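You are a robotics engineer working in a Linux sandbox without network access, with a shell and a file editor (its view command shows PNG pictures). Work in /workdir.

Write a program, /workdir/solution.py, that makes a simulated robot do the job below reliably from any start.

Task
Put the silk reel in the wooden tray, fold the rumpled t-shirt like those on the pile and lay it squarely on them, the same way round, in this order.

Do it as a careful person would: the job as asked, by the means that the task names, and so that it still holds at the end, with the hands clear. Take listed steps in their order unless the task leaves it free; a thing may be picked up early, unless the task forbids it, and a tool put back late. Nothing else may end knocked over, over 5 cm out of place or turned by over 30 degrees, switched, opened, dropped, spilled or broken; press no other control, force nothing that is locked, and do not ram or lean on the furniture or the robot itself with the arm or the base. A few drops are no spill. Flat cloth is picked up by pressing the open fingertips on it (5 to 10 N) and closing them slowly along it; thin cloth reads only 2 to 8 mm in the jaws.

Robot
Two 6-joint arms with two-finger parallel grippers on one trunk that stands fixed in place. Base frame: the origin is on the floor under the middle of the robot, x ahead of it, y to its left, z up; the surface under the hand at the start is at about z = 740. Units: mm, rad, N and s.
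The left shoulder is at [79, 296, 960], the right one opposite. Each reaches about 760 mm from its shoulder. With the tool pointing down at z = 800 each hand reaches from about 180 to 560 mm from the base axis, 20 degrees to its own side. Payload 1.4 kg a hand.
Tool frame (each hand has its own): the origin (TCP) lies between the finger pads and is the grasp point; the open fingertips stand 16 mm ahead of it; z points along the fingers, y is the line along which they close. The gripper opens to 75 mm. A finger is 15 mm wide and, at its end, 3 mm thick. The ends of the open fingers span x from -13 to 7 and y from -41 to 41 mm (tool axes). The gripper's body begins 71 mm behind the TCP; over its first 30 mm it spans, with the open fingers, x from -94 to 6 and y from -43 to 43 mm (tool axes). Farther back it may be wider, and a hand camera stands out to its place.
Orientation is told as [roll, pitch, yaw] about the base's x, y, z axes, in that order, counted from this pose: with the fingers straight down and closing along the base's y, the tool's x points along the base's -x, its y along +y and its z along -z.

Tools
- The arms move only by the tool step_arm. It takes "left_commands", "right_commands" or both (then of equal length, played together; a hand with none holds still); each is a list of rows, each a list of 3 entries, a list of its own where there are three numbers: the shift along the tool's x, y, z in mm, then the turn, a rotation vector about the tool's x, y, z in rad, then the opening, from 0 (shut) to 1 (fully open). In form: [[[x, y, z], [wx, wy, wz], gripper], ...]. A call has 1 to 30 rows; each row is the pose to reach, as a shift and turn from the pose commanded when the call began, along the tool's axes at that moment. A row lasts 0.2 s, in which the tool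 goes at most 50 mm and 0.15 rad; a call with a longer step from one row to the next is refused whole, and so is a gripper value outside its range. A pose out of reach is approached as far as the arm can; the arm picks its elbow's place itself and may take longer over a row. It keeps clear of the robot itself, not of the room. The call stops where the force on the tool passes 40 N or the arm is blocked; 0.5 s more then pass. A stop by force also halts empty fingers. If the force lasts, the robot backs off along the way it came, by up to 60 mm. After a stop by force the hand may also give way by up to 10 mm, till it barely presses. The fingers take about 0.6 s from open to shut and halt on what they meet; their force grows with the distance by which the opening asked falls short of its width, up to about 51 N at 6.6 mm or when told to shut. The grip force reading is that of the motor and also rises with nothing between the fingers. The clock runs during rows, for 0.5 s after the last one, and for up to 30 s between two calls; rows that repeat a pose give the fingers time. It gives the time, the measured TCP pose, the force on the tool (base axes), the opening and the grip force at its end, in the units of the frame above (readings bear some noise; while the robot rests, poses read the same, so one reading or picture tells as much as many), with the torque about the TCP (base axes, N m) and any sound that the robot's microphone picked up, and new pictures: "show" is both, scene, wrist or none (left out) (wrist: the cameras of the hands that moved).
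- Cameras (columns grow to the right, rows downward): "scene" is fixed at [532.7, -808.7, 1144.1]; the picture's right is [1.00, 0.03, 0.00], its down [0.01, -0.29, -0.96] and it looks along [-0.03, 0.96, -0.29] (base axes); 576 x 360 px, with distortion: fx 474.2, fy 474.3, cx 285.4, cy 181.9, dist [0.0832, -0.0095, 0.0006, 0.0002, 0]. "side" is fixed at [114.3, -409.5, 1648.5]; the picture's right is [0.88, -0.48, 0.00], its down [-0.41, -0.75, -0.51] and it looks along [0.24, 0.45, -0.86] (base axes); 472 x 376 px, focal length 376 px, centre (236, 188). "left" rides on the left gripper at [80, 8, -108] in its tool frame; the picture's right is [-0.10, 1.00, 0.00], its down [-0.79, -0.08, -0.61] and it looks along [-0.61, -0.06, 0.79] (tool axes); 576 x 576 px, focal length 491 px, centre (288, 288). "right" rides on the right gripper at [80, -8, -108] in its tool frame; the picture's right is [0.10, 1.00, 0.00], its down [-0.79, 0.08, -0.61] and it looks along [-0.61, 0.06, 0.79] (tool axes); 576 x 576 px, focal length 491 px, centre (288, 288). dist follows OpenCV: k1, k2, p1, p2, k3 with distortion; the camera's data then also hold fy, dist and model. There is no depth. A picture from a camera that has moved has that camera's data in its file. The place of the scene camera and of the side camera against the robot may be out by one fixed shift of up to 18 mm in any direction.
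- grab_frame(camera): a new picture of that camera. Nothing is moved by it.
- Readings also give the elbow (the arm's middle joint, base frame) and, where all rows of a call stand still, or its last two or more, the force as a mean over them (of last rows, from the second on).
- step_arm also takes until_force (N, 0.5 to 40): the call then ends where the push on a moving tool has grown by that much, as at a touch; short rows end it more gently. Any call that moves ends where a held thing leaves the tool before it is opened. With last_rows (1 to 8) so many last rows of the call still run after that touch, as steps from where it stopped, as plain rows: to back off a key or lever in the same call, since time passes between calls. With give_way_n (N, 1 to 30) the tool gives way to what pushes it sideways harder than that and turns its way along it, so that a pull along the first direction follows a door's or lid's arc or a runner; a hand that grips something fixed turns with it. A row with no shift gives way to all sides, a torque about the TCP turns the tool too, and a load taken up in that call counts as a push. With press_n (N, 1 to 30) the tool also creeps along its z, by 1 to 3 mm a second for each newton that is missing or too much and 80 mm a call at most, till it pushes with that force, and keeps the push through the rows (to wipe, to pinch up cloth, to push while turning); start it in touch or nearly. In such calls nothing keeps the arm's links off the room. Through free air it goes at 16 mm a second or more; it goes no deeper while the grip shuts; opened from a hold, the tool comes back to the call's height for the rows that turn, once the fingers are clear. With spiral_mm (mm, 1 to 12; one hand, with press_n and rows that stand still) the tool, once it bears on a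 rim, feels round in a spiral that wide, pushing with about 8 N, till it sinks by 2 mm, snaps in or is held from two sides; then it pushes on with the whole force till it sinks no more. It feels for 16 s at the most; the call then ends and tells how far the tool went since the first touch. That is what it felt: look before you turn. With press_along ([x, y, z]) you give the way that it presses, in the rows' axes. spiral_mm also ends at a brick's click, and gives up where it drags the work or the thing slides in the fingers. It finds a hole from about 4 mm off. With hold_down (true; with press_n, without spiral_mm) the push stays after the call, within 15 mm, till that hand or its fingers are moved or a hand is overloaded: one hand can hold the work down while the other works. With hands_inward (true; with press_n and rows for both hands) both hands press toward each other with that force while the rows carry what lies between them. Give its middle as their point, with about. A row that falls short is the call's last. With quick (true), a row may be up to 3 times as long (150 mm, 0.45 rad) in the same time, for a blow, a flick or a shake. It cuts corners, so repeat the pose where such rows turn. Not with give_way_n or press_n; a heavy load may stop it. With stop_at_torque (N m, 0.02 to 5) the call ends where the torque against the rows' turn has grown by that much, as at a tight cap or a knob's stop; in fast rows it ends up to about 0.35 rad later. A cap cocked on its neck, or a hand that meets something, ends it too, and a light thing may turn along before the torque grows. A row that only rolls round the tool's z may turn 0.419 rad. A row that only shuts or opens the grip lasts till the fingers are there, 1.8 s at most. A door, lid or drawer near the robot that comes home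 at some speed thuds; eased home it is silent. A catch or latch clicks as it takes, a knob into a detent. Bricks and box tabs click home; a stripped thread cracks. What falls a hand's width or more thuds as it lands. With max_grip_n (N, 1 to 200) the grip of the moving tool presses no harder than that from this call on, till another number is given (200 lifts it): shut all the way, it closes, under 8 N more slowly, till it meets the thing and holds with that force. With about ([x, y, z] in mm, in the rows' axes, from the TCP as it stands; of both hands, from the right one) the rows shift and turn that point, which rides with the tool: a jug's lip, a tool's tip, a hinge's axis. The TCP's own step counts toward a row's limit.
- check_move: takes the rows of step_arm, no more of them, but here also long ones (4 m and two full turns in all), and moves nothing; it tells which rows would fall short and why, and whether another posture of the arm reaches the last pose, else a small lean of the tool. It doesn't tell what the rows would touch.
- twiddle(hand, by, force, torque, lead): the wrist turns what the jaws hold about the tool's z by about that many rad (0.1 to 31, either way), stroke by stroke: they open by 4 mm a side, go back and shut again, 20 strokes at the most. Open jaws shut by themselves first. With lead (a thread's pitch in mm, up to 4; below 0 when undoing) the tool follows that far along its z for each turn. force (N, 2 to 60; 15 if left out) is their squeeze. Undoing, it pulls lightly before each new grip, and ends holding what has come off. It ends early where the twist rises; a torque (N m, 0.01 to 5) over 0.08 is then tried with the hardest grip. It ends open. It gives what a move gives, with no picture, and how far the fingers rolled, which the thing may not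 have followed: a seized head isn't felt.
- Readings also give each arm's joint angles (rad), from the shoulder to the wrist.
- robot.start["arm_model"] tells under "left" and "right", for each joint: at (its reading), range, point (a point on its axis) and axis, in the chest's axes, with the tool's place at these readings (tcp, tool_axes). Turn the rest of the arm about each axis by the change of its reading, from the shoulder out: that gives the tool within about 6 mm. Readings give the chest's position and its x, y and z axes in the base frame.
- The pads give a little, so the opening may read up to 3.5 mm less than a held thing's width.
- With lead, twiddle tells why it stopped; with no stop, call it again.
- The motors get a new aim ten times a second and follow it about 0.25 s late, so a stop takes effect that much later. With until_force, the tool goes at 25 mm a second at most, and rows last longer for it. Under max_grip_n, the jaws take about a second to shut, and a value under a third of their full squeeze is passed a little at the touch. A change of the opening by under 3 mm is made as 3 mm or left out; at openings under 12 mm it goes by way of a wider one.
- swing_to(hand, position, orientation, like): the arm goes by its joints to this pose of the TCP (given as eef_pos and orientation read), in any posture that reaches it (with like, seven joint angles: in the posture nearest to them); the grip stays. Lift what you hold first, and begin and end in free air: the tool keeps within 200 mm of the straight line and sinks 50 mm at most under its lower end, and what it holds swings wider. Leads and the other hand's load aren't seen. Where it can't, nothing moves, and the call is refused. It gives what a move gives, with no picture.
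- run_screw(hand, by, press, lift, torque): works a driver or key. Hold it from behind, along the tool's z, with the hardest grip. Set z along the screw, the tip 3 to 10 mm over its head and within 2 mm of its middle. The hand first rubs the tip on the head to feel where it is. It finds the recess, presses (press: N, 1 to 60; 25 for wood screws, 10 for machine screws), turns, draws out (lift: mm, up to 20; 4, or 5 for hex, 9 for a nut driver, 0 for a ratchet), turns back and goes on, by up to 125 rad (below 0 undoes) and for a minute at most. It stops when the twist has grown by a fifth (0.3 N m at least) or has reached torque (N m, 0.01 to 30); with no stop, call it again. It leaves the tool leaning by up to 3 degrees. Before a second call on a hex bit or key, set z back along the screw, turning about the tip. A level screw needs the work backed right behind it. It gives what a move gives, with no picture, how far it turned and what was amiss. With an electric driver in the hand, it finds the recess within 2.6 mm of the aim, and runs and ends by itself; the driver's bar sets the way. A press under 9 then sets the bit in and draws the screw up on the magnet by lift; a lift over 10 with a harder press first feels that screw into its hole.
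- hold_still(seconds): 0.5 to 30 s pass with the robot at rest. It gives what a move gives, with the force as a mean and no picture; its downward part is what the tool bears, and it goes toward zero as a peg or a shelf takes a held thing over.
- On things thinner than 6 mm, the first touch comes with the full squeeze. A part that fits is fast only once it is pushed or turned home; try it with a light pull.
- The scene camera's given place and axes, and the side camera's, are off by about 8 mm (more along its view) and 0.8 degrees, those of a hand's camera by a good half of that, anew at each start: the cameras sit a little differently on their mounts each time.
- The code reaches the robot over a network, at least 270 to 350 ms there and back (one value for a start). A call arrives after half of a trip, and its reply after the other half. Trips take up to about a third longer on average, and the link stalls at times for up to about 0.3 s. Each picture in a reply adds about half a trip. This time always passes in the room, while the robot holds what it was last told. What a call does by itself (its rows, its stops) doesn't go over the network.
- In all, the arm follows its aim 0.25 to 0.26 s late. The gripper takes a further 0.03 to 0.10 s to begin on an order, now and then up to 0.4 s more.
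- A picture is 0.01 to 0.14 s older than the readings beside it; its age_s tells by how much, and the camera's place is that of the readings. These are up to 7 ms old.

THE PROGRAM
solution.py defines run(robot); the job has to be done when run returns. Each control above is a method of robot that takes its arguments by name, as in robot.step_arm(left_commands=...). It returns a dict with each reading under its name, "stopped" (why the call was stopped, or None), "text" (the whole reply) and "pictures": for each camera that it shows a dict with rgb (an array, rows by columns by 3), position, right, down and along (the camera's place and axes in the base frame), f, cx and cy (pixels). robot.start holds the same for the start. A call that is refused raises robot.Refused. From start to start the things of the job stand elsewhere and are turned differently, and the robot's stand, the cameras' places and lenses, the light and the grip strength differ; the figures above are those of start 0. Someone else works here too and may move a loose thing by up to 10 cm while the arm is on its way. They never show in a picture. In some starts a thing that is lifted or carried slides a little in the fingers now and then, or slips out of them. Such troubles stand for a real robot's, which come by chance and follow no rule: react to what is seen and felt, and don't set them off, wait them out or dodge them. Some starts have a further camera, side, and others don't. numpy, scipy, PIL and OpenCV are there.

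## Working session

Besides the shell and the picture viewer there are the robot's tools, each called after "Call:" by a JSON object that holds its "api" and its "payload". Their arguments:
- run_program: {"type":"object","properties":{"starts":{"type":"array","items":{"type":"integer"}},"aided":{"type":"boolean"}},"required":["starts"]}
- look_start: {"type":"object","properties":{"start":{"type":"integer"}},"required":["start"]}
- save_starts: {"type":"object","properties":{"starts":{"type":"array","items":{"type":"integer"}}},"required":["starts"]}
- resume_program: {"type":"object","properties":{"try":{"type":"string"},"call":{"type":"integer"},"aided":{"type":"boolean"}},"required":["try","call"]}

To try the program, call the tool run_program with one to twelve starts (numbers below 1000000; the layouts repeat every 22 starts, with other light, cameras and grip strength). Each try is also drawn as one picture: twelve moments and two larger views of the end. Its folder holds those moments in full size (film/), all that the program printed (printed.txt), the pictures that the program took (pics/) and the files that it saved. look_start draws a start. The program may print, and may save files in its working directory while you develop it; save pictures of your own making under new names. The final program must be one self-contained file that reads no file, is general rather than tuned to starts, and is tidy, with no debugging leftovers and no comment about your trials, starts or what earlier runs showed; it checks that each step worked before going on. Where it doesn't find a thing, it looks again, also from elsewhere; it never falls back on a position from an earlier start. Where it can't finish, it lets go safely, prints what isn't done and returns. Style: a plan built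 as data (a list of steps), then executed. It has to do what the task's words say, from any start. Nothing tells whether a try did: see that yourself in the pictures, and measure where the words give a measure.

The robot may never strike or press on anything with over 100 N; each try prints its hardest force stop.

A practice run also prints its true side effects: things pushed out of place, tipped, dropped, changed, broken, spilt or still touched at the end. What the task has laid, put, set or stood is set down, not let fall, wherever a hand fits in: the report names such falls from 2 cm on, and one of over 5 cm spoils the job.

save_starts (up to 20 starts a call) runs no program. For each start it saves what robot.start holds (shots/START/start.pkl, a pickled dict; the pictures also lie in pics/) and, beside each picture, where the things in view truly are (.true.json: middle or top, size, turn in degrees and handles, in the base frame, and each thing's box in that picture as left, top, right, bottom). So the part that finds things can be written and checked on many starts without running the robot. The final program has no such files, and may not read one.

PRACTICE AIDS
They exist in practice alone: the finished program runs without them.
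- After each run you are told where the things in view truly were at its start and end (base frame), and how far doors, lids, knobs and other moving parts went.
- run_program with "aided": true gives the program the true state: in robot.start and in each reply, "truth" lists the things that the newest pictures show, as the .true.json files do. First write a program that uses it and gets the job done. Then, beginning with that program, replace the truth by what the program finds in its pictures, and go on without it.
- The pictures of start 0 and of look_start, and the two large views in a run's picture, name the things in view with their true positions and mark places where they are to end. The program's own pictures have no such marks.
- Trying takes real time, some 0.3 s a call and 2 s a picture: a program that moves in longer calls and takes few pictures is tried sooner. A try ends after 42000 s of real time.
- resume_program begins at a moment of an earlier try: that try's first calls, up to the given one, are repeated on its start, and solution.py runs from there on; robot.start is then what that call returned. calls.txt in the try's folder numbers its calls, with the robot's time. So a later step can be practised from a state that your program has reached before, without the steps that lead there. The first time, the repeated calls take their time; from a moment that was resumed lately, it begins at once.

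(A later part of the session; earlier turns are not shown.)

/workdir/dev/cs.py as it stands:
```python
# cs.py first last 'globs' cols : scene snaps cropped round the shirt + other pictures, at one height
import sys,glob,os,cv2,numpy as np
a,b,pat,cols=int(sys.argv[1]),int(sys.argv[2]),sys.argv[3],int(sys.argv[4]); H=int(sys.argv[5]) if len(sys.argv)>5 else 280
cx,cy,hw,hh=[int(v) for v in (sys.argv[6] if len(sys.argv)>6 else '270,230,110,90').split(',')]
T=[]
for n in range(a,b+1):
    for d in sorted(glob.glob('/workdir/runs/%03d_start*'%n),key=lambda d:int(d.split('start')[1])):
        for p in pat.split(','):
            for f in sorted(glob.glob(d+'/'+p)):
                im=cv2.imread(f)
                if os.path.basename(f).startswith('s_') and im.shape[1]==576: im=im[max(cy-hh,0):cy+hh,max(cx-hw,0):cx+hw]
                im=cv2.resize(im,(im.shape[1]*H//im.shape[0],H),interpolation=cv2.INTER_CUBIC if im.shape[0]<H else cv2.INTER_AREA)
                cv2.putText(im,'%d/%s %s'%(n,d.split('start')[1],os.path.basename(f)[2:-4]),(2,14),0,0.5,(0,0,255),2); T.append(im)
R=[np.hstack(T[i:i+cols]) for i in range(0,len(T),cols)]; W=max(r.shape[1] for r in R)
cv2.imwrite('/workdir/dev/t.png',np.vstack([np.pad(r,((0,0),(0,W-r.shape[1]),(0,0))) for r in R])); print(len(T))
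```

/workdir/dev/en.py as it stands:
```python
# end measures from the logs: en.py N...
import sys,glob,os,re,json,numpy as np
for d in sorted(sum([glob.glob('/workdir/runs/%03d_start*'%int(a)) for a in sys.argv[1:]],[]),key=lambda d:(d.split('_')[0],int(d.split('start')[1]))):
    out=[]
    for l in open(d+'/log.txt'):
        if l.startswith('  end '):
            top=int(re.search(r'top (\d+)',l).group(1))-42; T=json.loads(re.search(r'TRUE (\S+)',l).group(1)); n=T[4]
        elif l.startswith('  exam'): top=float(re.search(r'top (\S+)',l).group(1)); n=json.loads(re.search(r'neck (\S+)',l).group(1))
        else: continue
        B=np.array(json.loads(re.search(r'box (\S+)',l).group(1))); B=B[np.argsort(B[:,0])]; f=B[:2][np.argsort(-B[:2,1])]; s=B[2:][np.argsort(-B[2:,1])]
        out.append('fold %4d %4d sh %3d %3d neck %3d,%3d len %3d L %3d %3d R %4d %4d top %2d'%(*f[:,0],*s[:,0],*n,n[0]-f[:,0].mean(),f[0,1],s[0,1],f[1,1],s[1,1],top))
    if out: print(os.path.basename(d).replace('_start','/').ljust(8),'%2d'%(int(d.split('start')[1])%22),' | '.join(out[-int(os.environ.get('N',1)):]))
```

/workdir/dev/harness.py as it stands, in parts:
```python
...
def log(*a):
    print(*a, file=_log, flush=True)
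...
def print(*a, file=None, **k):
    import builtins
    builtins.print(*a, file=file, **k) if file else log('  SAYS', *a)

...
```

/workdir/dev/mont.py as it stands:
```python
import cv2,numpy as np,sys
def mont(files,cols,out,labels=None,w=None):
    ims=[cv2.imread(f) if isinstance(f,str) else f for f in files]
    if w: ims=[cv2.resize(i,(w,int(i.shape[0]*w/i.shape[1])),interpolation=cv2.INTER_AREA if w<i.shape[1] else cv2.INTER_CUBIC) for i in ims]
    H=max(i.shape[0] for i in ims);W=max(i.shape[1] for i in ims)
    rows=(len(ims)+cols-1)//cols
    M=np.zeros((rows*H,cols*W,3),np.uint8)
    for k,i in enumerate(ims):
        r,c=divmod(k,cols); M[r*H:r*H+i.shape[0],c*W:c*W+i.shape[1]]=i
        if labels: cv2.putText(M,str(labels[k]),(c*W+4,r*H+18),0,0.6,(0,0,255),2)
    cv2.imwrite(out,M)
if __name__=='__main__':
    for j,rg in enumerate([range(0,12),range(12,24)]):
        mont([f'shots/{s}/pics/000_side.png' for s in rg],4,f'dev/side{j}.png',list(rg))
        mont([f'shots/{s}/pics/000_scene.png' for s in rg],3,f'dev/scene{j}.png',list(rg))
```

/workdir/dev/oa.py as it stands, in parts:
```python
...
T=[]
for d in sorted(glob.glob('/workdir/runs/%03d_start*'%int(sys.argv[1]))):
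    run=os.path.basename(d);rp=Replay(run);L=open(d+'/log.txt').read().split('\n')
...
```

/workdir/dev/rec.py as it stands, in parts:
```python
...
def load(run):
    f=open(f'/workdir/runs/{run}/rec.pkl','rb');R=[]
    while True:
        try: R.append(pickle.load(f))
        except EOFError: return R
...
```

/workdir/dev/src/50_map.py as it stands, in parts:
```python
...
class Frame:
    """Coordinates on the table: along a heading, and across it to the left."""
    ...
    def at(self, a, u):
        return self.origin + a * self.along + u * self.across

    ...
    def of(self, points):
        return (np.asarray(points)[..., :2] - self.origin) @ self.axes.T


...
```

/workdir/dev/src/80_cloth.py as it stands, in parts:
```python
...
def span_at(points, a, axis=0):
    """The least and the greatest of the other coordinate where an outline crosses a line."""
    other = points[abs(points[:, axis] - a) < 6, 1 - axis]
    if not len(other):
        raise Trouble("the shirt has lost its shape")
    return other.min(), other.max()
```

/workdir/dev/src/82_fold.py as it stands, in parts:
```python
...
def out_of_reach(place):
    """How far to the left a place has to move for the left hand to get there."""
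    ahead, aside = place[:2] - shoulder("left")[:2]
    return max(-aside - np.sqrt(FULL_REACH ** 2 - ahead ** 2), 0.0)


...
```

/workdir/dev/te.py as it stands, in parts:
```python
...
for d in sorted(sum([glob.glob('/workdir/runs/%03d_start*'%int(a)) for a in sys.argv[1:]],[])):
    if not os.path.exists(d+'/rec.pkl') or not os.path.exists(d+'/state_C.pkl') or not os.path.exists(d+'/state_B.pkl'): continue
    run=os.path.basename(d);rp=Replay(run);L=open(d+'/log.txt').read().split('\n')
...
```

Call:
{"api": "run_program", "payload": {"starts": [257,261,249,264,265,266,273,277,281,282,284,285], "aided": true}}

```text
start 257: the program ran to its end; ended at 367 s after 216 calls; force stops 0; side effects: none; picture: runs/105_start257/film.png
truly, at the start (base frame, mm): silk reel middle [532.0, -309.0, 761.0], turned 12.0 degrees; wooden tray top [266.0, 271.0, 744.0], turned -117.0 degrees; rumpled t-shirt middle [411.0, 54.0, 748.0], its own corners (two of the hem, then the upper outer ends) [[331.0, 202.0, 742.0], [216.0, -26.0, 742.0], [467.0, -183.0, 743.0], [458.0, 255.0, 741.0]], the middle of its top edge [586.0, 55.0, 742.0], 67% lying open; wooden tray middle [266.0, 271.0, 750.0], turned -117.0 degrees; folded yellow t-shirt middle [338.0, -367.0, 771.0], turned -89.0 degrees; folded yellow t-shirt middle [349.0, -374.0, 750.0], turned -91.0 degrees
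truly, at the end (base frame, mm): silk reel middle [270.0, 274.0, 766.0], turned 71.0 degrees; wooden tray top [266.0, 271.0, 744.0], turned -117.0 degrees; rumpled t-shirt middle [327.0, -367.0, 793.0], its own corners (two of the hem, then the upper outer ends) [[403.0, -336.0, 792.0], [390.0, -406.0, 788.0], [375.0, -329.0, 804.0], [363.0, -373.0, 786.0]], the middle of its top edge [448.0, -358.0, 783.0], 31% lying open; folded yellow t-shirt middle [338.0, -367.0, 771.0], turned -89.0 degrees; folded yellow t-shirt middle [349.0, -374.0, 750.0], turned -91.0 degrees; wooden tray middle [266.0, 271.0, 750.0], turned -117.0 degrees; neck disc middle [319.0, -655.0, 744.0], turned -90.0 degrees; shoulder piece middle [222.0, -655.0, 753.0], turned -77.0 degrees

start 261: the program ran to its end; ended at 401 s after 214 calls; force stops 0; side effects: none; picture: runs/105_start261/film.png
truly, at the start (base frame, mm): silk reel middle [572.0, -228.0, 761.0], turned -115.0 degrees; wooden tray top [401.0, 534.0, 744.0], turned -55.0 degrees; rumpled t-shirt middle [431.0, 155.0, 748.0], its own corners (two of the hem, then the upper outer ends) [[353.0, 304.0, 742.0], [236.0, 77.0, 742.0], [484.0, -82.0, 743.0], [480.0, 356.0, 741.0]], the middle of its top edge [607.0, 154.0, 742.0], 67% lying open; shoulder piece middle [272.0, -505.0, 753.0], turned -77.0 degrees; neck disc middle [369.0, -505.0, 744.0], turned -90.0 degrees; folded yellow t-shirt middle [388.0, -217.0, 771.0], turned -89.0 degrees; folded yellow t-shirt middle [399.0, -224.0, 750.0], turned -91.0 degrees; form slice middle [368.0, -622.0, 753.0], turned -95.0 degrees; wooden tray middle [401.0, 534.0, 750.0], turned -55.0 degrees; form slice middle [468.0, -622.0, 753.0], turned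 -97.0 degrees
truly, at the end (base frame, mm): silk reel middle [403.0, 540.0, 766.0], turned -26.0 degrees; wooden tray top [401.0, 534.0, 744.0], turned -55.0 degrees; rumpled t-shirt middle [378.0, -217.0, 792.0], its own corners (two of the hem, then the upper outer ends) [[455.0, -157.0, 795.0], [436.0, -247.0, 788.0], [415.0, -171.0, 797.0], [419.0, -239.0, 791.0]], the middle of its top edge [496.0, -202.0, 784.0], 30% lying open; folded yellow t-shirt middle [388.0, -217.0, 771.0], turned -89.0 degrees; folded yellow t-shirt middle [399.0, -224.0, 750.0], turned -91.0 degrees; wooden tray middle [401.0, 534.0, 750.0], turned -55.0 degrees

start 249: the program ran to its end; ended at 380 s after 226 calls; force stops 0; side effects: none; picture: runs/105_start249/film.png
truly, at the start (base frame, mm): silk reel middle [533.0, -244.0, 761.0], turned 41.0 degrees; wooden tray top [265.0, 396.0, 744.0], turned -50.0 degrees; rumpled t-shirt middle [421.0, 152.0, 748.0], its own corners (two of the hem, then the upper outer ends) [[351.0, 304.0, 742.0], [222.0, 84.0, 742.0], [462.0, -89.0, 743.0], [480.0, 349.0, 741.0]], the middle of its top edge [596.0, 141.0, 742.0], 67% lying open; folded yellow t-shirt middle [338.0, -267.0, 771.0], turned -89.0 degrees; wooden tray middle [265.0, 396.0, 750.0], turned -50.0 degrees; folded yellow t-shirt middle [349.0, -274.0, 750.0], turned -91.0 degrees; neck disc middle [319.0, -555.0, 744.0], turned -90.0 degrees; shoulder piece middle [222.0, -555.0, 753.0], turned -77.0 degrees; form slice middle [318.0, -672.0, 753.0], turned -95.0 degrees; bun foot middle [221.0, -672.0, 754.0], turned -78.0 degrees; form slice middle [418.0, -672.0, 753.0], turned -97.0 degrees; form slice middle [315.0, -794.0, 753.0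], turned -100.0 degrees
truly, at the end (base frame, mm): silk reel middle [259.0, 403.0, 766.0], turned -158.0 degrees; wooden tray top [265.0, 396.0, 744.0], turned -50.0 degrees; rumpled t-shirt middle [325.0, -267.0, 792.0], its own corners (two of the hem, then the upper outer ends) [[424.0, -216.0, 793.0], [385.0, -311.0, 787.0], [364.0, -240.0, 794.0], [344.0, -263.0, 787.0]], the middle of its top edge [439.0, -262.0, 783.0], 30% lying open; folded yellow t-shirt middle [338.0, -267.0, 771.0], turned -89.0 degrees; folded yellow t-shirt middle [349.0, -274.0, 750.0], turned -91.0 degrees; wooden tray middle [265.0, 396.0, 750.0], turned -50.0 degrees; neck disc middle [319.0, -555.0, 744.0], turned -90.0 degrees; shoulder piece middle [222.0, -555.0, 753.0], turned -77.0 degrees

start 264: the program ran to its end; ended at 389 s after 222 calls; force stops 0; side effects: none; picture: runs/105_start264/film.png
truly, at the start (base frame, mm): silk reel middle [666.0, -145.0, 761.0], turned -50.0 degrees; wooden tray top [285.0, 405.0, 744.0], turned -107.0 degrees; rumpled t-shirt middle [372.0, 119.0, 748.0], its own corners (two of the hem, then the upper outer ends) [[300.0, 270.0, 742.0], [173.0, 49.0, 742.0], [415.0, -121.0, 743.0], [429.0, 317.0, 741.0]], the middle of its top edge [547.0, 110.0, 742.0], 67% lying open; folded yellow t-shirt middle [338.0, -267.0, 771.0], turned -89.0 degrees; wooden tray middle [285.0, 405.0, 750.0], turned -107.0 degrees; folded yellow t-shirt middle [349.0, -274.0, 750.0], turned -91.0 degrees; neck disc middle [319.0, -555.0, 744.0], turned -90.0 degrees; shoulder piece middle [222.0, -555.0, 753.0], turned -77.0 degrees; form slice middle [318.0, -672.0, 753.0], turned -95.0 degrees; bun foot middle [221.0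, -672.0, 754.0], turned -78.0 degrees; form slice middle [418.0, -672.0, 753.0], turned -97.0 degrees; form slice middle [315.0, -794.0, 753.0], turned -100.0 degrees
truly, at the end (base frame, mm): silk reel middle [283.0, 407.0, 766.0], turned 56.0 degrees; wooden tray top [285.0, 405.0, 744.0], turned -107.0 degrees; rumpled t-shirt middle [324.0, -272.0, 793.0], its own corners (two of the hem, then the upper outer ends) [[402.0, -250.0, 793.0], [375.0, -306.0, 787.0], [359.0, -224.0, 802.0], [386.0, -281.0, 789.0]], the middle of its top edge [422.0, -276.0, 783.0], 28% lying open; folded yellow t-shirt middle [338.0, -267.0, 771.0], turned -89.0 degrees; folded yellow t-shirt middle [349.0, -274.0, 750.0], turned -91.0 degrees; wooden tray middle [285.0, 405.0, 750.0], turned -107.0 degrees; neck disc middle [319.0, -555.0, 744.0], turned -90.0 degrees; shoulder piece middle [222.0, -555.0, 753.0], turned -77.0 degrees

start 265: the program ran to its end; ended at 340 s after 191 calls; force stops 0; side effects: none; picture: runs/105_start265/film.png
truly, at the start (base frame, mm): silk reel middle [574.0, -149.0, 761.0], turned 67.0 degrees; wooden tray top [288.0, 479.0, 744.0], turned -112.0 degrees; rumpled t-shirt middle [382.0, 200.0, 748.0], its own corners (two of the hem, then the upper outer ends) [[281.0, 334.0, 742.0], [202.0, 91.0, 742.0], [473.0, -26.0, 743.0], [398.0, 406.0, 741.0]], the middle of its top edge [555.0, 227.0, 742.0], 67% lying open; folded yellow t-shirt middle [338.0, -217.0, 771.0], turned -89.0 degrees; neck disc middle [319.0, -505.0, 744.0], turned -90.0 degrees; folded yellow t-shirt middle [349.0, -224.0, 750.0], turned -91.0 degrees; shoulder piece middle [222.0, -505.0, 753.0], turned -77.0 degrees; wooden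 tray middle [288.0, 479.0, 750.0], turned -112.0 degrees; form slice middle [418.0, -622.0, 753.0], turned -97.0 degrees
truly, at the end (base frame, mm): silk reel middle [282.0, 477.0, 766.0], turned -176.0 degrees; wooden tray top [288.0, 479.0, 744.0], turned -112.0 degrees; rumpled t-shirt middle [322.0, -214.0, 793.0], its own corners (two of the hem, then the upper outer ends) [[411.0, -162.0, 800.0], [345.0, -245.0, 794.0], [366.0, -164.0, 801.0], [339.0, -245.0, 793.0]], the middle of its top edge [437.0, -184.0, 786.0], 28% lying open; folded yellow t-shirt middle [338.0, -217.0, 771.0], turned -89.0 degrees; folded yellow t-shirt middle [349.0, -224.0, 750.0], turned -91.0 degrees; wooden tray middle [288.0, 479.0, 750.0], turned -112.0 degrees; neck disc middle [319.0, -505.0, 744.0], turned -90.0 degrees; shoulder piece middle [222.0, -505.0, 753.0], turned -77.0 degrees

start 266: the program ran to its end; ended at 385 s after 214 calls; force stops 0; side effects: none; picture: runs/105_start266/film.png
truly, at the start (base frame, mm): silk reel middle [514.0, -280.0, 761.0], turned -87.0 degrees; wooden tray top [375.0, 512.0, 744.0], turned -126.0 degrees; rumpled t-shirt middle [383.0, 158.0, 748.0], its own corners (two of the hem, then the upper outer ends) [[304.0, 306.0, 742.0], [188.0, 79.0, 742.0], [438.0, -79.0, 743.0], [431.0, 359.0, 741.0]], the middle of its top edge [559.0, 158.0, 742.0], 67% lying open; folded yellow t-shirt middle [338.0, -267.0, 771.0], turned -89.0 degrees; folded yellow t-shirt middle [349.0, -274.0, 750.0], turned -91.0 degrees; neck disc middle [319.0, -555.0, 744.0], turned -90.0 degrees; shoulder piece middle [222.0, -555.0, 753.0], turned -77.0 degrees; wooden tray middle [375.0, 512.0, 750.0], turned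 -126.0 degrees
truly, at the end (base frame, mm): silk reel middle [379.0, 515.0, 766.0], turned 1.0 degrees; wooden tray top [375.0, 512.0, 744.0], turned -126.0 degrees; rumpled t-shirt middle [311.0, -276.0, 792.0], its own corners (two of the hem, then the upper outer ends) [[407.0, -228.0, 793.0], [388.0, -302.0, 789.0], [342.0, -247.0, 795.0], [340.0, -301.0, 787.0]], the middle of its top edge [422.0, -250.0, 783.0], 29% lying open; folded yellow t-shirt middle [338.0, -267.0, 771.0], turned -89.0 degrees; folded yellow t-shirt middle [349.0, -274.0, 750.0], turned -91.0 degrees; wooden tray middle [375.0, 512.0, 750.0], turned -126.0 degrees; shoulder piece middle [222.0, -555.0, 753.0], turned -77.0 degrees

start 273: the program ran to its end; ended at 357 s after 197 calls; force stops 0; side effects: none; picture: runs/105_start273/film.png
truly, at the start (base frame, mm): silk reel middle [542.0, -431.0, 761.0], turned -139.0 degrees; wooden tray top [340.0, 280.0, 744.0], turned -100.0 degrees; rumpled t-shirt middle [365.0, -30.0, 748.0], its own corners (two of the hem, then the upper outer ends) [[290.0, 121.0, 742.0], [167.0, -103.0, 742.0], [412.0, -268.0, 743.0], [418.0, 170.0, 741.0]], the middle of its top edge [540.0, -35.0, 742.0], 67% lying open; wooden tray middle [340.0, 280.0, 750.0], turned -100.0 degrees; folded yellow t-shirt middle [338.0, -417.0, 771.0], turned -89.0 degrees; folded yellow t-shirt middle [349.0, -424.0, 750.0], turned -91.0 degrees
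truly, at the end (base frame, mm): silk reel middle [338.0, 295.0, 766.0], turned -56.0 degrees; wooden tray top [340.0, 280.0, 744.0], turned -100.0 degrees; rumpled t-shirt middle [328.0, -415.0, 794.0], its own corners (two of the hem, then the upper outer ends) [[405.0, -395.0, 804.0], [396.0, -442.0, 788.0], [373.0, -380.0, 809.0], [379.0, -432.0, 787.0]], the middle of its top edge [433.0, -401.0, 783.0], 28% lying open; folded yellow t-shirt middle [339.0, -415.0, 771.0], turned -88.0 degrees; folded yellow t-shirt middle [350.0, -422.0, 750.0], turned -91.0 degrees; wooden tray middle [340.0, 280.0, 750.0], turned -100.0 degrees; neck disc middle [319.0, -705.0, 744.0], turned -90.0 degrees

start 277: the program ran to its end; ended at 381 s after 194 calls; force stops 0; side effects: none; picture: runs/105_start277/film.png
truly, at the start (base frame, mm): silk reel middle [580.0, -335.0, 761.0], turned -115.0 degrees; wooden tray top [361.0, 220.0, 744.0], turned -62.0 degrees; rumpled t-shirt middle [443.0, -45.0, 748.0], its own corners (two of the hem, then the upper outer ends) [[372.0, 107.0, 742.0], [244.0, -115.0, 742.0], [485.0, -285.0, 743.0], [501.0, 153.0, 741.0]], the middle of its top edge [618.0, -55.0, 742.0], 68% lying open; folded yellow t-shirt middle [388.0, -467.0, 771.0], turned -89.0 degrees; folded yellow t-shirt middle [399.0, -474.0, 750.0], turned -91.0 degrees; wooden tray middle [361.0, 220.0, 750.0], turned -62.0 degrees
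truly, at the end (base frame, mm): silk reel middle [364.0, 228.0, 766.0], turned -49.0 degrees; wooden tray top [361.0, 220.0, 744.0], turned -62.0 degrees; rumpled t-shirt middle [372.0, -461.0, 794.0], its own corners (two of the hem, then the upper outer ends) [[457.0, -410.0, 789.0], [437.0, -503.0, 788.0], [412.0, -429.0, 801.0], [388.0, -463.0, 786.0]], the middle of its top edge [482.0, -452.0, 784.0], 29% lying open; folded yellow t-shirt middle [388.0, -467.0, 771.0], turned -89.0 degrees; folded yellow t-shirt middle [399.0, -474.0, 750.0], turned -91.0 degrees; wooden tray middle [361.0, 220.0, 750.0], turned -62.0 degrees; neck disc middle [369.0, -755.0, 744.0], turned -90.0 degrees

start 281: the program ran to its end; ended at 389 s after 213 calls; force stops 0; side effects: none; picture: runs/105_start281/film.png
truly, at the start (base frame, mm): silk reel middle [583.0, -304.0, 761.0], turned -170.0 degrees; wooden tray top [341.0, 375.0, 744.0], turned -100.0 degrees; rumpled t-shirt middle [459.0, 52.0, 748.0], its own corners (two of the hem, then the upper outer ends) [[404.0, 210.0, 742.0], [254.0, 4.0, 742.0], [476.0, -191.0, 743.0], [538.0, 243.0, 741.0]], the middle of its top edge [632.0, 24.0, 742.0], 67% lying open; folded yellow t-shirt middle [388.0, -367.0, 771.0], turned -89.0 degrees; folded yellow t-shirt middle [399.0, -374.0, 750.0], turned -91.0 degrees; shoulder piece middle [272.0, -655.0, 753.0], turned -77.0 degrees; neck disc middle [369.0, -655.0, 744.0], turned -90.0 degrees; wooden tray middle [341.0, 375.0, 750.0], turned -100.0 degrees; bun foot middle [271.0, -772.0, 754.0], turned -78.0 degrees; form slice middle [368.0, -772.0, 753.0], turned -95.0 degrees; form slice middle [468.0, -772.0, 753.0], turned -97.0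 degrees
truly, at the end (base frame, mm): silk reel middle [347.0, 379.0, 766.0], turned -93.0 degrees; wooden tray top [341.0, 375.0, 744.0], turned -100.0 degrees; rumpled t-shirt middle [363.0, -375.0, 795.0], its own corners (two of the hem, then the upper outer ends) [[449.0, -354.0, 798.0], [437.0, -396.0, 789.0], [399.0, -336.0, 812.0], [368.0, -359.0, 788.0]], the middle of its top edge [479.0, -360.0, 783.0], 28% lying open; folded yellow t-shirt middle [388.0, -366.0, 771.0], turned -88.0 degrees; folded yellow t-shirt middle [399.0, -374.0, 750.0], turned -91.0 degrees; wooden tray middle [341.0, 375.0, 750.0], turned -100.0 degrees; neck disc middle [369.0, -655.0, 744.0], turned -90.0 degrees; shoulder piece middle [272.0, -655.0, 753.0], turned -77.0 degrees

start 282: the program ran to its end; ended at 409 s after 220 calls; force stops 0; side effects: none; picture: runs/105_start282/film.png
truly, at the start (base frame, mm): silk reel middle [581.0, -379.0, 761.0], turned -113.0 degrees; wooden tray top [355.0, 319.0, 744.0], turned -92.0 degrees; rumpled t-shirt middle [453.0, -29.0, 748.0], its own corners (two of the hem, then the upper outer ends) [[366.0, 115.0, 742.0], [262.0, -118.0, 742.0], [520.0, -263.0, 743.0], [490.0, 174.0, 741.0]], the middle of its top edge [628.0, -20.0, 742.0], 67% lying open; folded yellow t-shirt middle [388.0, -417.0, 771.0], turned -89.0 degrees; folded yellow t-shirt middle [399.0, -424.0, 750.0], turned -91.0 degrees; shoulder piece middle [272.0, -705.0, 753.0], turned -77.0 degrees; neck disc middle [369.0, -705.0, 744.0], turned -90.0 degrees; wooden tray middle [355.0, 319.0, 750.0], turned -92.0 degrees
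truly, at the end (base frame, mm): silk reel middle [353.0, 322.0, 766.0], turned -31.0 degrees; wooden tray top [355.0, 319.0, 744.0], turned -92.0 degrees; rumpled t-shirt middle [373.0, -417.0, 793.0], its own corners (two of the hem, then the upper outer ends) [[442.0, -394.0, 788.0], [415.0, -438.0, 792.0], [421.0, -370.0, 805.0], [426.0, -437.0, 788.0]], the middle of its top edge [490.0, -404.0, 783.0], 29% lying open; folded yellow t-shirt middle [389.0, -416.0, 771.0], turned -88.0 degrees; folded yellow t-shirt middle [399.0, -423.0, 750.0], turned -91.0 degrees; wooden tray middle [355.0, 319.0, 750.0], turned -92.0 degrees; neck disc middle [369.0, -705.0, 744.0], turned -90.0 degrees; shoulder piece middle [272.0, -705.0, 753.0], turned -77.0 degrees

start 284: the program ran to its end; ended at 389 s after 215 calls; force stops 0; side effects: none; picture: runs/105_start284/film.png
truly, at the start (base frame, mm): silk reel middle [573.0, -294.0, 761.0], turned 109.0 degrees; wooden tray top [333.0, 214.0, 744.0], turned -97.0 degrees; rumpled t-shirt middle [443.0, -1.0, 748.0], its own corners (two of the hem, then the upper outer ends) [[357.0, 144.0, 742.0], [251.0, -89.0, 742.0], [508.0, -235.0, 743.0], [481.0, 202.0, 741.0]], the middle of its top edge [618.0, 7.0, 742.0], 68% lying open; folded yellow t-shirt middle [388.0, -417.0, 771.0], turned -89.0 degrees; folded yellow t-shirt middle [399.0, -424.0, 750.0], turned -91.0 degrees; wooden tray middle [333.0, 214.0, 750.0], turned -97.0 degrees; shoulder piece middle [272.0, -705.0, 753.0], turned -77.0 degrees; neck disc middle [369.0, -705.0, 744.0], turned -90.0 degrees; bun foot middle [271.0, -822.0, 754.0], turned -78.0 degrees; form slice middle [368.0, -822.0, 753.0], turned -95.0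 degrees; form slice middle [468.0, -822.0, 753.0], turned -97.0 degrees
truly, at the end (base frame, mm): silk reel middle [327.0, 211.0, 766.0], turned 172.0 degrees; wooden tray top [333.0, 214.0, 744.0], turned -97.0 degrees; rumpled t-shirt middle [368.0, -419.0, 794.0], its own corners (two of the hem, then the upper outer ends) [[461.0, -394.0, 795.0], [451.0, -447.0, 791.0], [400.0, -375.0, 807.0], [392.0, -437.0, 786.0]], the middle of its top edge [474.0, -426.0, 783.0], 27% lying open; folded yellow t-shirt middle [389.0, -416.0, 771.0], turned -88.0 degrees; folded yellow t-shirt middle [400.0, -423.0, 750.0], turned -91.0 degrees; wooden tray middle [333.0, 214.0, 750.0], turned -97.0 degrees; neck disc middle [369.0, -705.0, 744.0], turned -90.0 degrees; shoulder piece middle [272.0, -705.0, 753.0], turned -77.0 degrees

start 285: the program ran to its end; ended at 406 s after 233 calls; force stops 0; side effects: none; picture: runs/105_start285/film.png
truly, at the start (base frame, mm): silk reel middle [589.0, -356.0, 761.0], turned 42.0 degrees; wooden tray top [424.0, 320.0, 744.0], turned -117.0 degrees; rumpled t-shirt middle [491.0, -80.0, 748.0], its own corners (two of the hem, then the upper outer ends) [[390.0, 54.0, 742.0], [310.0, -188.0, 742.0], [581.0, -306.0, 743.0], [508.0, 126.0, 741.0]], the middle of its top edge [665.0, -54.0, 742.0], 67% lying open; folded yellow t-shirt middle [388.0, -467.0, 771.0], turned -89.0 degrees; folded yellow t-shirt middle [399.0, -474.0, 750.0], turned -91.0 degrees; wooden tray middle [424.0, 320.0, 750.0], turned -117.0 degrees
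truly, at the end (base frame, mm): silk reel middle [427.0, 319.0, 766.0], turned 129.0 degrees; wooden tray top [424.0, 320.0, 744.0], turned -117.0 degrees; rumpled t-shirt middle [353.0, -454.0, 794.0], its own corners (two of the hem, then the upper outer ends) [[447.0, -455.0, 794.0], [446.0, -486.0, 793.0], [381.0, -417.0, 813.0], [379.0, -487.0, 794.0]], the middle of its top edge [454.0, -460.0, 789.0], 25% lying open; folded yellow t-shirt middle [388.0, -467.0, 771.0], turned -89.0 degrees; folded yellow t-shirt middle [399.0, -474.0, 750.0], turned -91.0 degrees; wooden tray middle [424.0, 320.0, 750.0], turned -117.0 degrees; neck disc middle [369.0, -755.0, 744.0], turned -90.0 degrees
```

```bash
cd /workdir/dev; python3 en.py 105; grep -H -E "SAYS|FAILED|drift|JUMP|CHECK|overhang" /workdir/runs/105_*/log.txt | sed 's/.*start//; s/.log.txt//' | awk -F: '{a[$1]=a[$1] $2} END{for(k in a) print k, a[k]}' | sort | sed 's/  */ /g'; python3 cs.py 105 105 'e_*_E.jpg' 6 330
```

```text
105/249   7 fold -103 -111 sh  80  94 neck 101,  5 len 208 L  95 108 R -102  -86 top 29
105/257  15 fold -103 -114 sh  99 103 neck 110,  9 len 218 L  97 103 R  -98  -90 top 30
105/261  19 fold -108 -103 sh  93 102 neck 108, 15 len 213 L  91  99 R -102  -76 top 28
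105/264   0 fold -104 -119 sh  97 112 neck  84, -9 len 195 L  95  85 R -100  -74 top 41
105/265   1 fold -115 -109 sh  84  96 neck  99, 33 len 211 L  81 104 R  -93  -74 top 33
105/266   2 fold -127 -114 sh  70  75 neck  84, 17 len 204 L  77  96 R -112  -90 top 31
105/273   9 fold  -94 -113 sh  89  90 neck  95, 16 len 198 L 101 100 R  -94  -84 top 35
105/277  13 fold -109 -112 sh  81  89 neck  94, 15 len 204 L 102 102 R  -98  -93 top 39
105/281  17 fold -116 -122 sh  72  87 neck  91,  7 len 210 L  78  87 R -104  -90 top 37
105/282  18 fold -112 -109 sh  92  98 neck 102, 13 len 212 L  87  98 R  -96  -78 top 29
105/284  20 fold  -99 -117 sh  79  83 neck  86, -9 len 194 L  94  82 R  -88  -97 top 32
105/285  21 fold -115 -131 sh  70  50 neck  66,  7 len 189 L 104  86 R  -67  -88 top 37
249 drift -5.0 overhang [1,14] overhang [3,16]
257 SAYS Could not put the silk reel in the tray drift 11.0 overhang [7,14] overhang [10,12]
261 JUMP 1.06 [8, 1, 4] 9 JUMP 0.94 [8, 1, 5] 9 JUMP 1.18 [36, 1, 3] 39 drift 1.0 overhang [1,9] overhang [2,12]
264 drift 7.0 overhang [9,11] overhang [11,9]
265 JUMP 1.18 [0, 0, 5] 1 drift -5.0 overhang [4,8] overhang [4,9]
266 drift 6.0 overhang [12,20] overhang [14,20]
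273 drift -3.0 overhang [5,11] overhang [5,13]
277 drift 8.0 overhang [2,15] overhang [6,19]
281 drift 2.0 overhang [12,8] overhang [17,15]
282 JUMP 1.50 [8, 0, 5] 9 drift 19.0 overhang [8,5] overhang [8,9]
284 drift -9.0 overhang [7,6] overhang [8,8]
285 drift 7.0 overhang [21,24] overhang [23,26] SAYS Did not manage to smooth it. overhang [25,24] overhang [25,24]
12
```

View /workdir/dev/t.png

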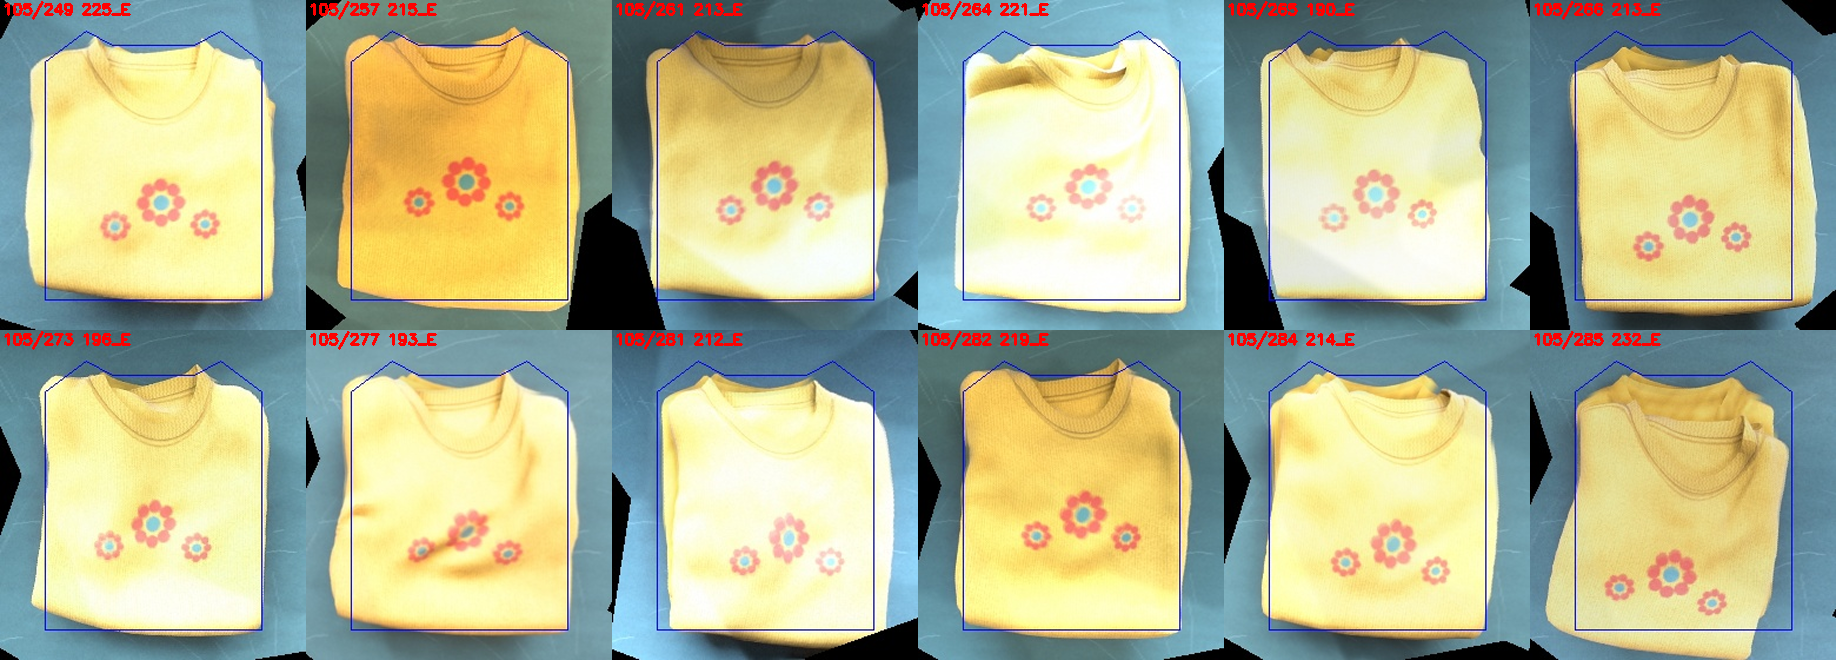

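```bash
cd /workdir/dev; for r in 105_start285 104_start263 105_start277 105_start266; do echo == $r; sed -n '/^C t/,/^E t/p' /workdir/runs/$r/log.txt | grep -v '^#' | cut -c1-230; done; python3 cs.py 105 105 'o_*_c.jpg' 6 300
```

```text
== 105_start285
C t 212.8
  pinch l-6 r-6 l off[6,-8,-3] ang[-138,-5,3] w4.1 r off[-6,3,1] ang[46,4,2] w4.8
  hold l off[2,0,-1] ang[-135,1,8] w3.8 r off[-2,1,-1] ang[41,2,3] w4.3
  drift 7.0
  hold l off[1,-2,1] ang[-39,17,-12] w3.8 r off[-4,4,1] ang[-50,-15,20] w4.3
  seen 4 area 36 a -119..95 [-100,78] [-103,82] [-106,80] [-106,72] sides [165,190,166,202] top 45 TRUE [[-98,-21],[-108,5],[-31,-74],[-30,16],[-113,-26]]
  fit -5 [90,-21] miss 1.8
D t 260.0
   pile [378,-477] 1  true [388,-467,771]
155 step_arm real 127 t 283.4 w 22.1 18.7 stopped in row 7 (left hand): the held thing left the tool; the commanded pose is now the measured one {'stopped in row 7 (left hand)': 'the held thing left the tool; the commanded pose is
  pinch l+4 r-4 l off[17,-12,2] ang[48,-12,-5] w8.9 r off[0,16,7] ang[19,21,3] w8.2
  hold l off[4,-7,-1] ang[36,0,-17] w8.4 r off[-6,8,0] ang[33,28,17] w7.7
167 step_arm real 145 t 306.6 w 8.2 7.4  {'the right upper arm leant on something, up to 5 N': ''}
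  spread ['left'] l off[-15,-6,-1] ang[-5,64,-63] w8.2 r off[-2,9,0] ang[-4,24,3] w7.2
  spread ['right'] l off[-2,0,0] ang[-3,54,-47] w50.2 r off[-2,7,-2] ang[-7,24,-2] w7.2
  overhang [21,24]
  exam D top 43.0 z 15.0 box [[-113,103],[-132,-62],[52,-89],[71,83]] neck [66,5] own [[59,11],[58,-19],[-6,45],[-8,-23]] pile [0,0] print [-67,14]1776 [-67,14]3091
E t 341.4
== 104_start263
C t 242.5
  pinch l-4 r-4 l off[6,-8,-4] ang[-137,-2,2] w2.9 r off[-7,3,-1] ang[44,3,2] w4.8
  hold l off[2,-2,-3] ang[-133,2,8] w2.9 r off[-3,3,0] ang[43,2,2] w4.3
  drift -9
  hold l off[2,-3,1] ang[-38,17,-9] w2.9 r off[0,5,5] ang[-48,-14,21] w4.3
  seen 4 area 39 a -111..111 [-95,91] [-102,94] [-99,94] [-97,95] sides [191,182,177,195] top 39 TRUE [[-78,-15],[-93,15],[-9,-60],[-16,-25],[-99,-21]]
  fit 2 [108,4] miss 4.5
D t 293.7
   pile [378,-475] 0  true [388,-467,771]
  pinch l+2 r-4 l off[21,-11,1] ang[53,-16,-6] w8.6 r off[-6,12,3] ang[34,20,2] w8.6
  hold l off[5,-9,1] ang[47,25,-27] w8.2 r off[-13,8,0] ang[40,28,25] w8.4
  spread ['left'] l off[-13,-6,-2] ang[-6,64,-62] w7.7 r off[0,10,-2] ang[-4,24,3] w7.9
  spread ['right'] l off[-1,1,0] ang[-4,54,-47] w49.9 r off[1,5,-1] ang[-7,24,-2] w7.9
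  overhang [8,10]
  exam D top 44.0 z 16.0 box [[78,78],[-91,93],[-117,-81],[79,-86]] neck [74,-4] own [[58,-6],[68,-33],[4,34],[4,7]] pile [0,0] print [-46,-6]789 [-45,-2]1257
E t 362.9
== 105_start277
C t 202.1
  pinch l-2 r-8 l off[4,-5,-2] ang[-127,2,1] w2.9 r off[-7,3,-3] ang[47,4,2] w3.4
  hold l off[1,-2,2] ang[-130,2,15] w2.9 r off[-5,1,0] ang[46,3,3] w3.2
  drift 8.0
  hold l off[4,-6,2] ang[-46,25,15] w2.9 r off[-4,5,3] ang[-53,-24,28] w3.0
  seen 4 area 42 a -122..116 [-90,87] [-99,96] [-110,97] [-108,95] sides [181,201,199,217] top 41 TRUE [[-85,-37],[-70,41],[-42,-36],[-1,11],[-121,6]]
  fit -1 [114,1] miss 6.7
D t 258.2
   pile [379,-464] 2  true [388,-467,771]
138 step_arm real 172 t 284.3 w 13.5 14.4 stopped in row 8 (left hand): the held thing left the tool; the commanded pose is now the measured one {'stopped in row 8 (left hand)': 'the held thing left the tool; the commanded pose is
  pinch l+2 r-2 l off[13,-8,0] ang[59,-19,-4] w8.6 r off[-7,14,-1] ang[40,25,2] w8.9
  hold l off[1,-6,-4] ang[52,32,-26] w8.4 r off[-8,7,-2] ang[42,33,22] w8.6
  spread ['left'] l off[-14,-6,-2] ang[-3,63,-63] w7.8 r off[1,8,-2] ang[-2,24,2] w8.4
  spread ['right'] l off[0,0,-2] ang[-1,53,-49] w50.0 r off[-1,4,-1] ang[-5,24,-2] w8.4
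  overhang [2,15]
  exam D top 49.0 z 14.0 box [[80,100],[-105,102],[-105,-97],[88,-93]] neck [94,13] own [[69,58],[49,-36],[24,38],[0,4]] pile [0,0] print [-34,-19]863 [-32,-15]1150
E t 346.0
== 105_start266
C t 210.7
  pinch l-12 r-2 l off[5,-5,-2] ang[-121,4,2] w3.8 r off[-9,0,-4] ang[61,4,2] w4.5
  hold l off[-2,1,-3] ang[-121,2,14] w3.4 r off[-4,0,-2] ang[55,3,0] w4.0
  drift 6.0
  hold l off[2,-2,2] ang[-23,0,-13] w3.3 r off[-2,1,1] ang[-38,-5,28] w4.0
  seen 4 area 41 a -95..128 [-102,95] [-103,95] [-102,95] [-102,94] sides [189,198,190,192] top 37 TRUE [[-84,-41],[-69,36],[-22,-37],[-9,37],[-96,-14]]
  fit -1 [127,-7] miss 5.7
D t 267.9
   pile [321,-274] 1  true [338,-267,771]
  pinch l-6 r-6 l off[22,-7,4] ang[63,-17,-6] w8.5 r off[-11,7,-1] ang[55,33,3] w8.8
  hold l off[3,-5,-3] ang[48,53,-33] w7.6 r off[-17,10,0] ang[53,36,19] w8.2
  spread ('left', 'right') l off[-2,-3,5] ang[-1,29,-19] w7.5 r off[-5,3,-3] ang[-8,20,9] w7.5
  overhang [12,20]
  exam D top 44.0 z 14.0 box [[69,84],[-122,76],[-111,-113],[77,-87]] neck [81,9] own [[68,34],[46,-39],[3,17],[1,-34]] pile [0,0] print [-50,-10]1655 [-52,-11]2471
E t 338.4
12
```

View /workdir/dev/t.png

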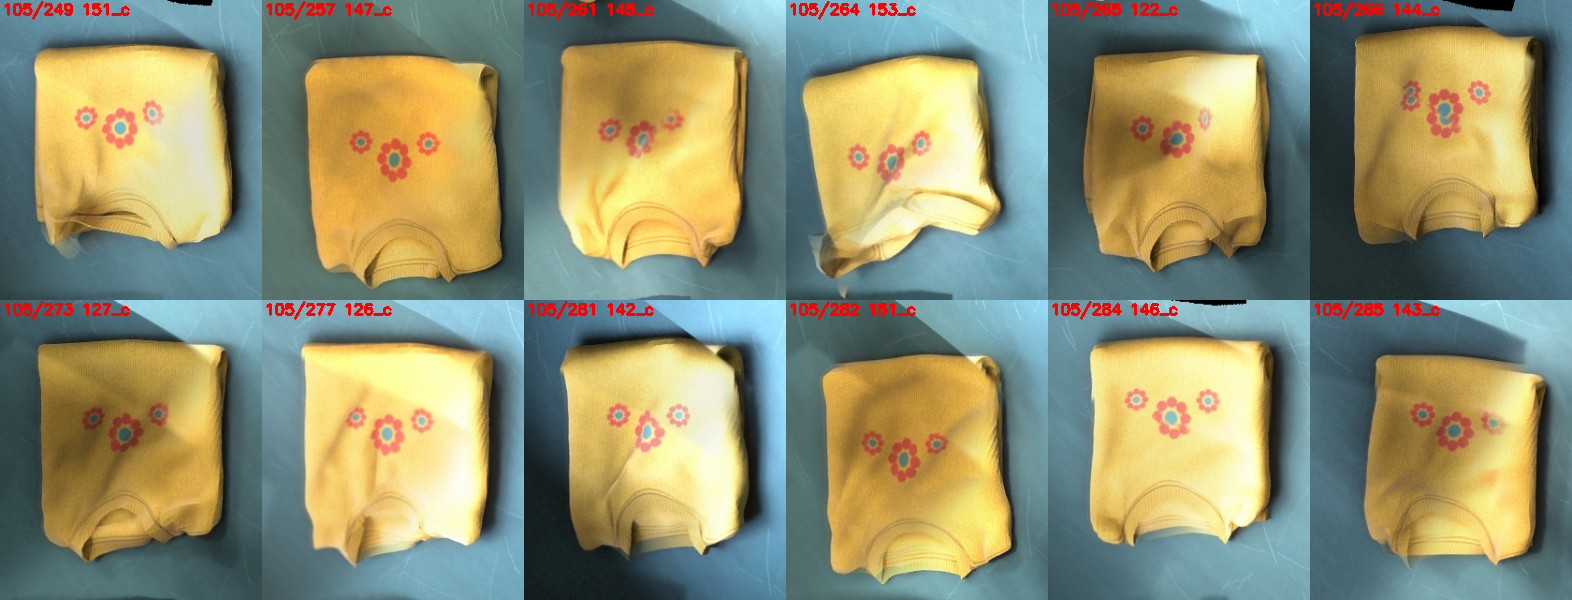

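```bash
cd /workdir/dev; grep -l "leant" /workdir/runs/{083,084,085,086,088,089,097,104,105}_*/log.txt 2>/dev/null | while read f; do echo $f $(grep -o "^[0-9]* \|the [a-z ]* leant on[^']*" <(grep leant $f)); done; cat > lr.py <<'EOF'
from rec import *
import re,json
def unp(x): return Frame(*x[1:]) if isinstance(x,tuple) and x[0]=='F' else x
rows=[]
for d in sorted(sum([glob.glob('/workdir/runs/%03d_start*'%int(a)) for a in sys.argv[1:]],[])):
    st={k:unp(v) for k,v in pickle.load(open(d+'/state_C.pkl','rb'))[1].items()};P=st['fold'].of(st['shirt'])
    pile=unp(pickle.load(open(d+'/state_D.pkl','rb'))[1]['pile'][1])
    l=[l for l in open(d+'/log.txt') if l.startswith('  exam E')][0]
    g=lambda k:np.array(json.loads(re.search(k+r' (\S+)',l).group(1)))
    B=g('box');B=B[np.argsort(B[:,0])];f=B[:2][np.argsort(-B[:2,1])];s=B[2:][np.argsort(-B[2:,1])];n=g('neck')
    Ls=[-span_at(P,u,1)[0] for u in range(-70,71,20)]
    ang=np.degrees(np.arctan2(*(s.mean(0)-f.mean(0))[::-1]));fa=np.degrees(np.arctan2(f[1,0]-f[0,0],f[0,1]-f[1,1]))
    rows.append([np.min(Ls[2:6]),np.median(Ls),out_of_reach(pile.at(35,45)),f[:,0].mean(),s[:,0].mean(),n[0],f[:,1].mean(),s[:,1].mean(),ang,fa])
    print(d[-12:],np.round(Ls).astype(int),np.round(rows[-1]).astype(int))
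R=np.array(rows);print('mid med out fold sh neck uf us ang foldang');print(R.mean(0),R.std(0));print(np.corrcoef(R.T)[:3])
X=np.c_[np.ones(len(R)),R[:,1]-210,np.minimum(R[:,2],20)/20]
for k in range(3,10): c=np.linalg.lstsq(X,R[:,k],rcond=None)[0];print(k,c,(R[:,k]-X@c).std())
EOF
python3 lr.py 104 105
```

```text
/workdir/runs/085_start61/log.txt 178 the right upper arm leant on something, up to 5 N
/workdir/runs/086_start109/log.txt 163 the right upper arm leant on something, up to 7 N 165 the right upper arm leant on something, up to 4 N
/workdir/runs/086_start87/log.txt 161 the right upper arm leant on something, up to 6 N 163 the right upper arm leant on something, up to 4 N
/workdir/runs/105_start285/log.txt 167 the right upper arm leant on something, up to 5 N
104_start242 [220 226 227 226 221 224 235 229] [ 221  226    0 -110  100  106    2   -1   -1   -5]
104_start247 [222 227 231 232 217 227 238 240] [ 217  229    0 -110   95  104   -8   12    5   -2]
104_start249 [195 202 205 198 192 191 193 199] [ 191  197    0 -112   82   95   -1    8    3   -5]
104_start251 [207 221 213 209 208 210 221 216] [ 208  211    0 -110   90   99    4    2   -1   -8]
104_start252 [221 223 226 221 214 215 225 222] [ 214  221    0 -118   87   98  -14    9    6    1]
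104_start253 [229 219 224 218 228 222 222 222] [ 218  222    0 -111   98  107    2   -5   -2   -5]
104_start255 [212 220 219 214 213 214 226 222] [ 213  217   39 -108   89   95   -8  -11   -1   -3]
104_start257 [215 216 214 215 211 210 215 221] [ 210  215    0 -114   72   66  -14   -8    2    4]
104_start259 [209 215 214 211 217 234 230 220] [ 211  216    0 -108   86   95   -4   10    4    1]Traceback (most recent call last):
  File "/workdir/dev/lr.py", line 7, in <module>
    pile=unp(pickle.load(open(d+'/state_D.pkl','rb'))[1]['pile'][1])
                         ~~~~^^^^^^^^^^^^^^^^^^^^^^^
FileNotFoundError: [Errno 2] No such file or directory: '/workdir/runs/104_start261/state_D.pkl'
```

```bash
cd /workdir/dev; sed -i "s|^    st={k:unp|    if d[-12:] in ('104_start261','104_start257'): continue\n    st={k:unp|" lr.py; python3 lr.py 104 105 | tail -n +8
```

```text
104_start259 [209 215 214 211 217 234 230 220] [ 211  216    0 -108   86   95   -4   10    4    1]
104_start262 [220 225 221 218 215 217 230 214] [ 215  219    0 -112   88   90   -2   -4    0   -7]
104_start263 [206 214 202 197 201 213 218 207] [ 197  206   51 -106   78   73    2   -2   -1   -5]
105_start249 [208 214 211 199 197 192 192 196] [ 192  198    0 -107   87  101   -4   11    4   -2]
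105_start257 [233 235 235 230 229 237 239 225] [ 229  234    0 -108  101  110    0    6    2   -3]
105_start261 [226 233 221 223 223 228 227 227] [ 221  226    0 -106   98  108   -6   12    5    1]
105_start264 [191 188 181 180 194 203 203 209] [ 180  192    0 -112  104   84   -2    6    2   -4]
105_start265 [208 218 208 212 214 227 219 215] [ 208  215    0 -112   90   99   -6   15    6    2]
105_start266 [209 214 212 205 211 221 217 211] [ 205  212    0 -120   72   84  -18    3    6    4]
105_start273 [207 206 213 213 216 219 235 226] [ 213  215    0 -104   90   95    4    8    1   -6]
105_start277 [213 207 211 218 221 232 235 219] [ 211  219   37 -110   85   94    2    4    1   -1]
105_start281 [214 219 208 208 211 224 221 215] [ 208  214    0 -119   80   91  -13   -2    3   -2]
105_start282 [221 224 232 223 222 224 231 224] [ 222  224    0 -110   95  102   -4   10    4    1]
105_start284 [202 212 210 202 203 208 219 215] [ 202  209    0 -108   81   86    3   -8   -3   -6]
105_start285 [202 206 194 202 204 207 208 200] [ 194  203   51 -123   60   66   18   -1   -6   -5]
mid med out fold sh neck uf us ang foldang
[ 208.64  214.77    8.08 -111.18   87.93   94.64   -2.41    3.75    1.72   -2.58] [11.55 10.5  17.37  4.87  9.98 10.77  7.38  6.92  3.27  3.19]
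[[ 1.    0.98 -0.24  0.19  0.41  0.67 -0.19  0.05  0.16  0.23]
 [ 0.98  1.   -0.2   0.14  0.42  0.64 -0.22  0.08  0.19  0.27]
 [-0.24 -0.2   1.   -0.12 -0.53 -0.63  0.43 -0.41 -0.55 -0.17]]
3 [-111.33    0.06   -0.74] 4.820052654639037
4 [ 88.28   0.34 -10.7 ] 8.102711524804613
5 [ 94.24   0.58 -12.96] 6.69087612886336
6 [-3.1  -0.11  6.74] 6.734442223055806
7 [ 5.05  0.01 -7.44] 6.283884520652525
8 [ 2.32  0.03 -4.19] 2.7801807702272248
9 [-2.82  0.08 -0.73] 3.056253457051238
```

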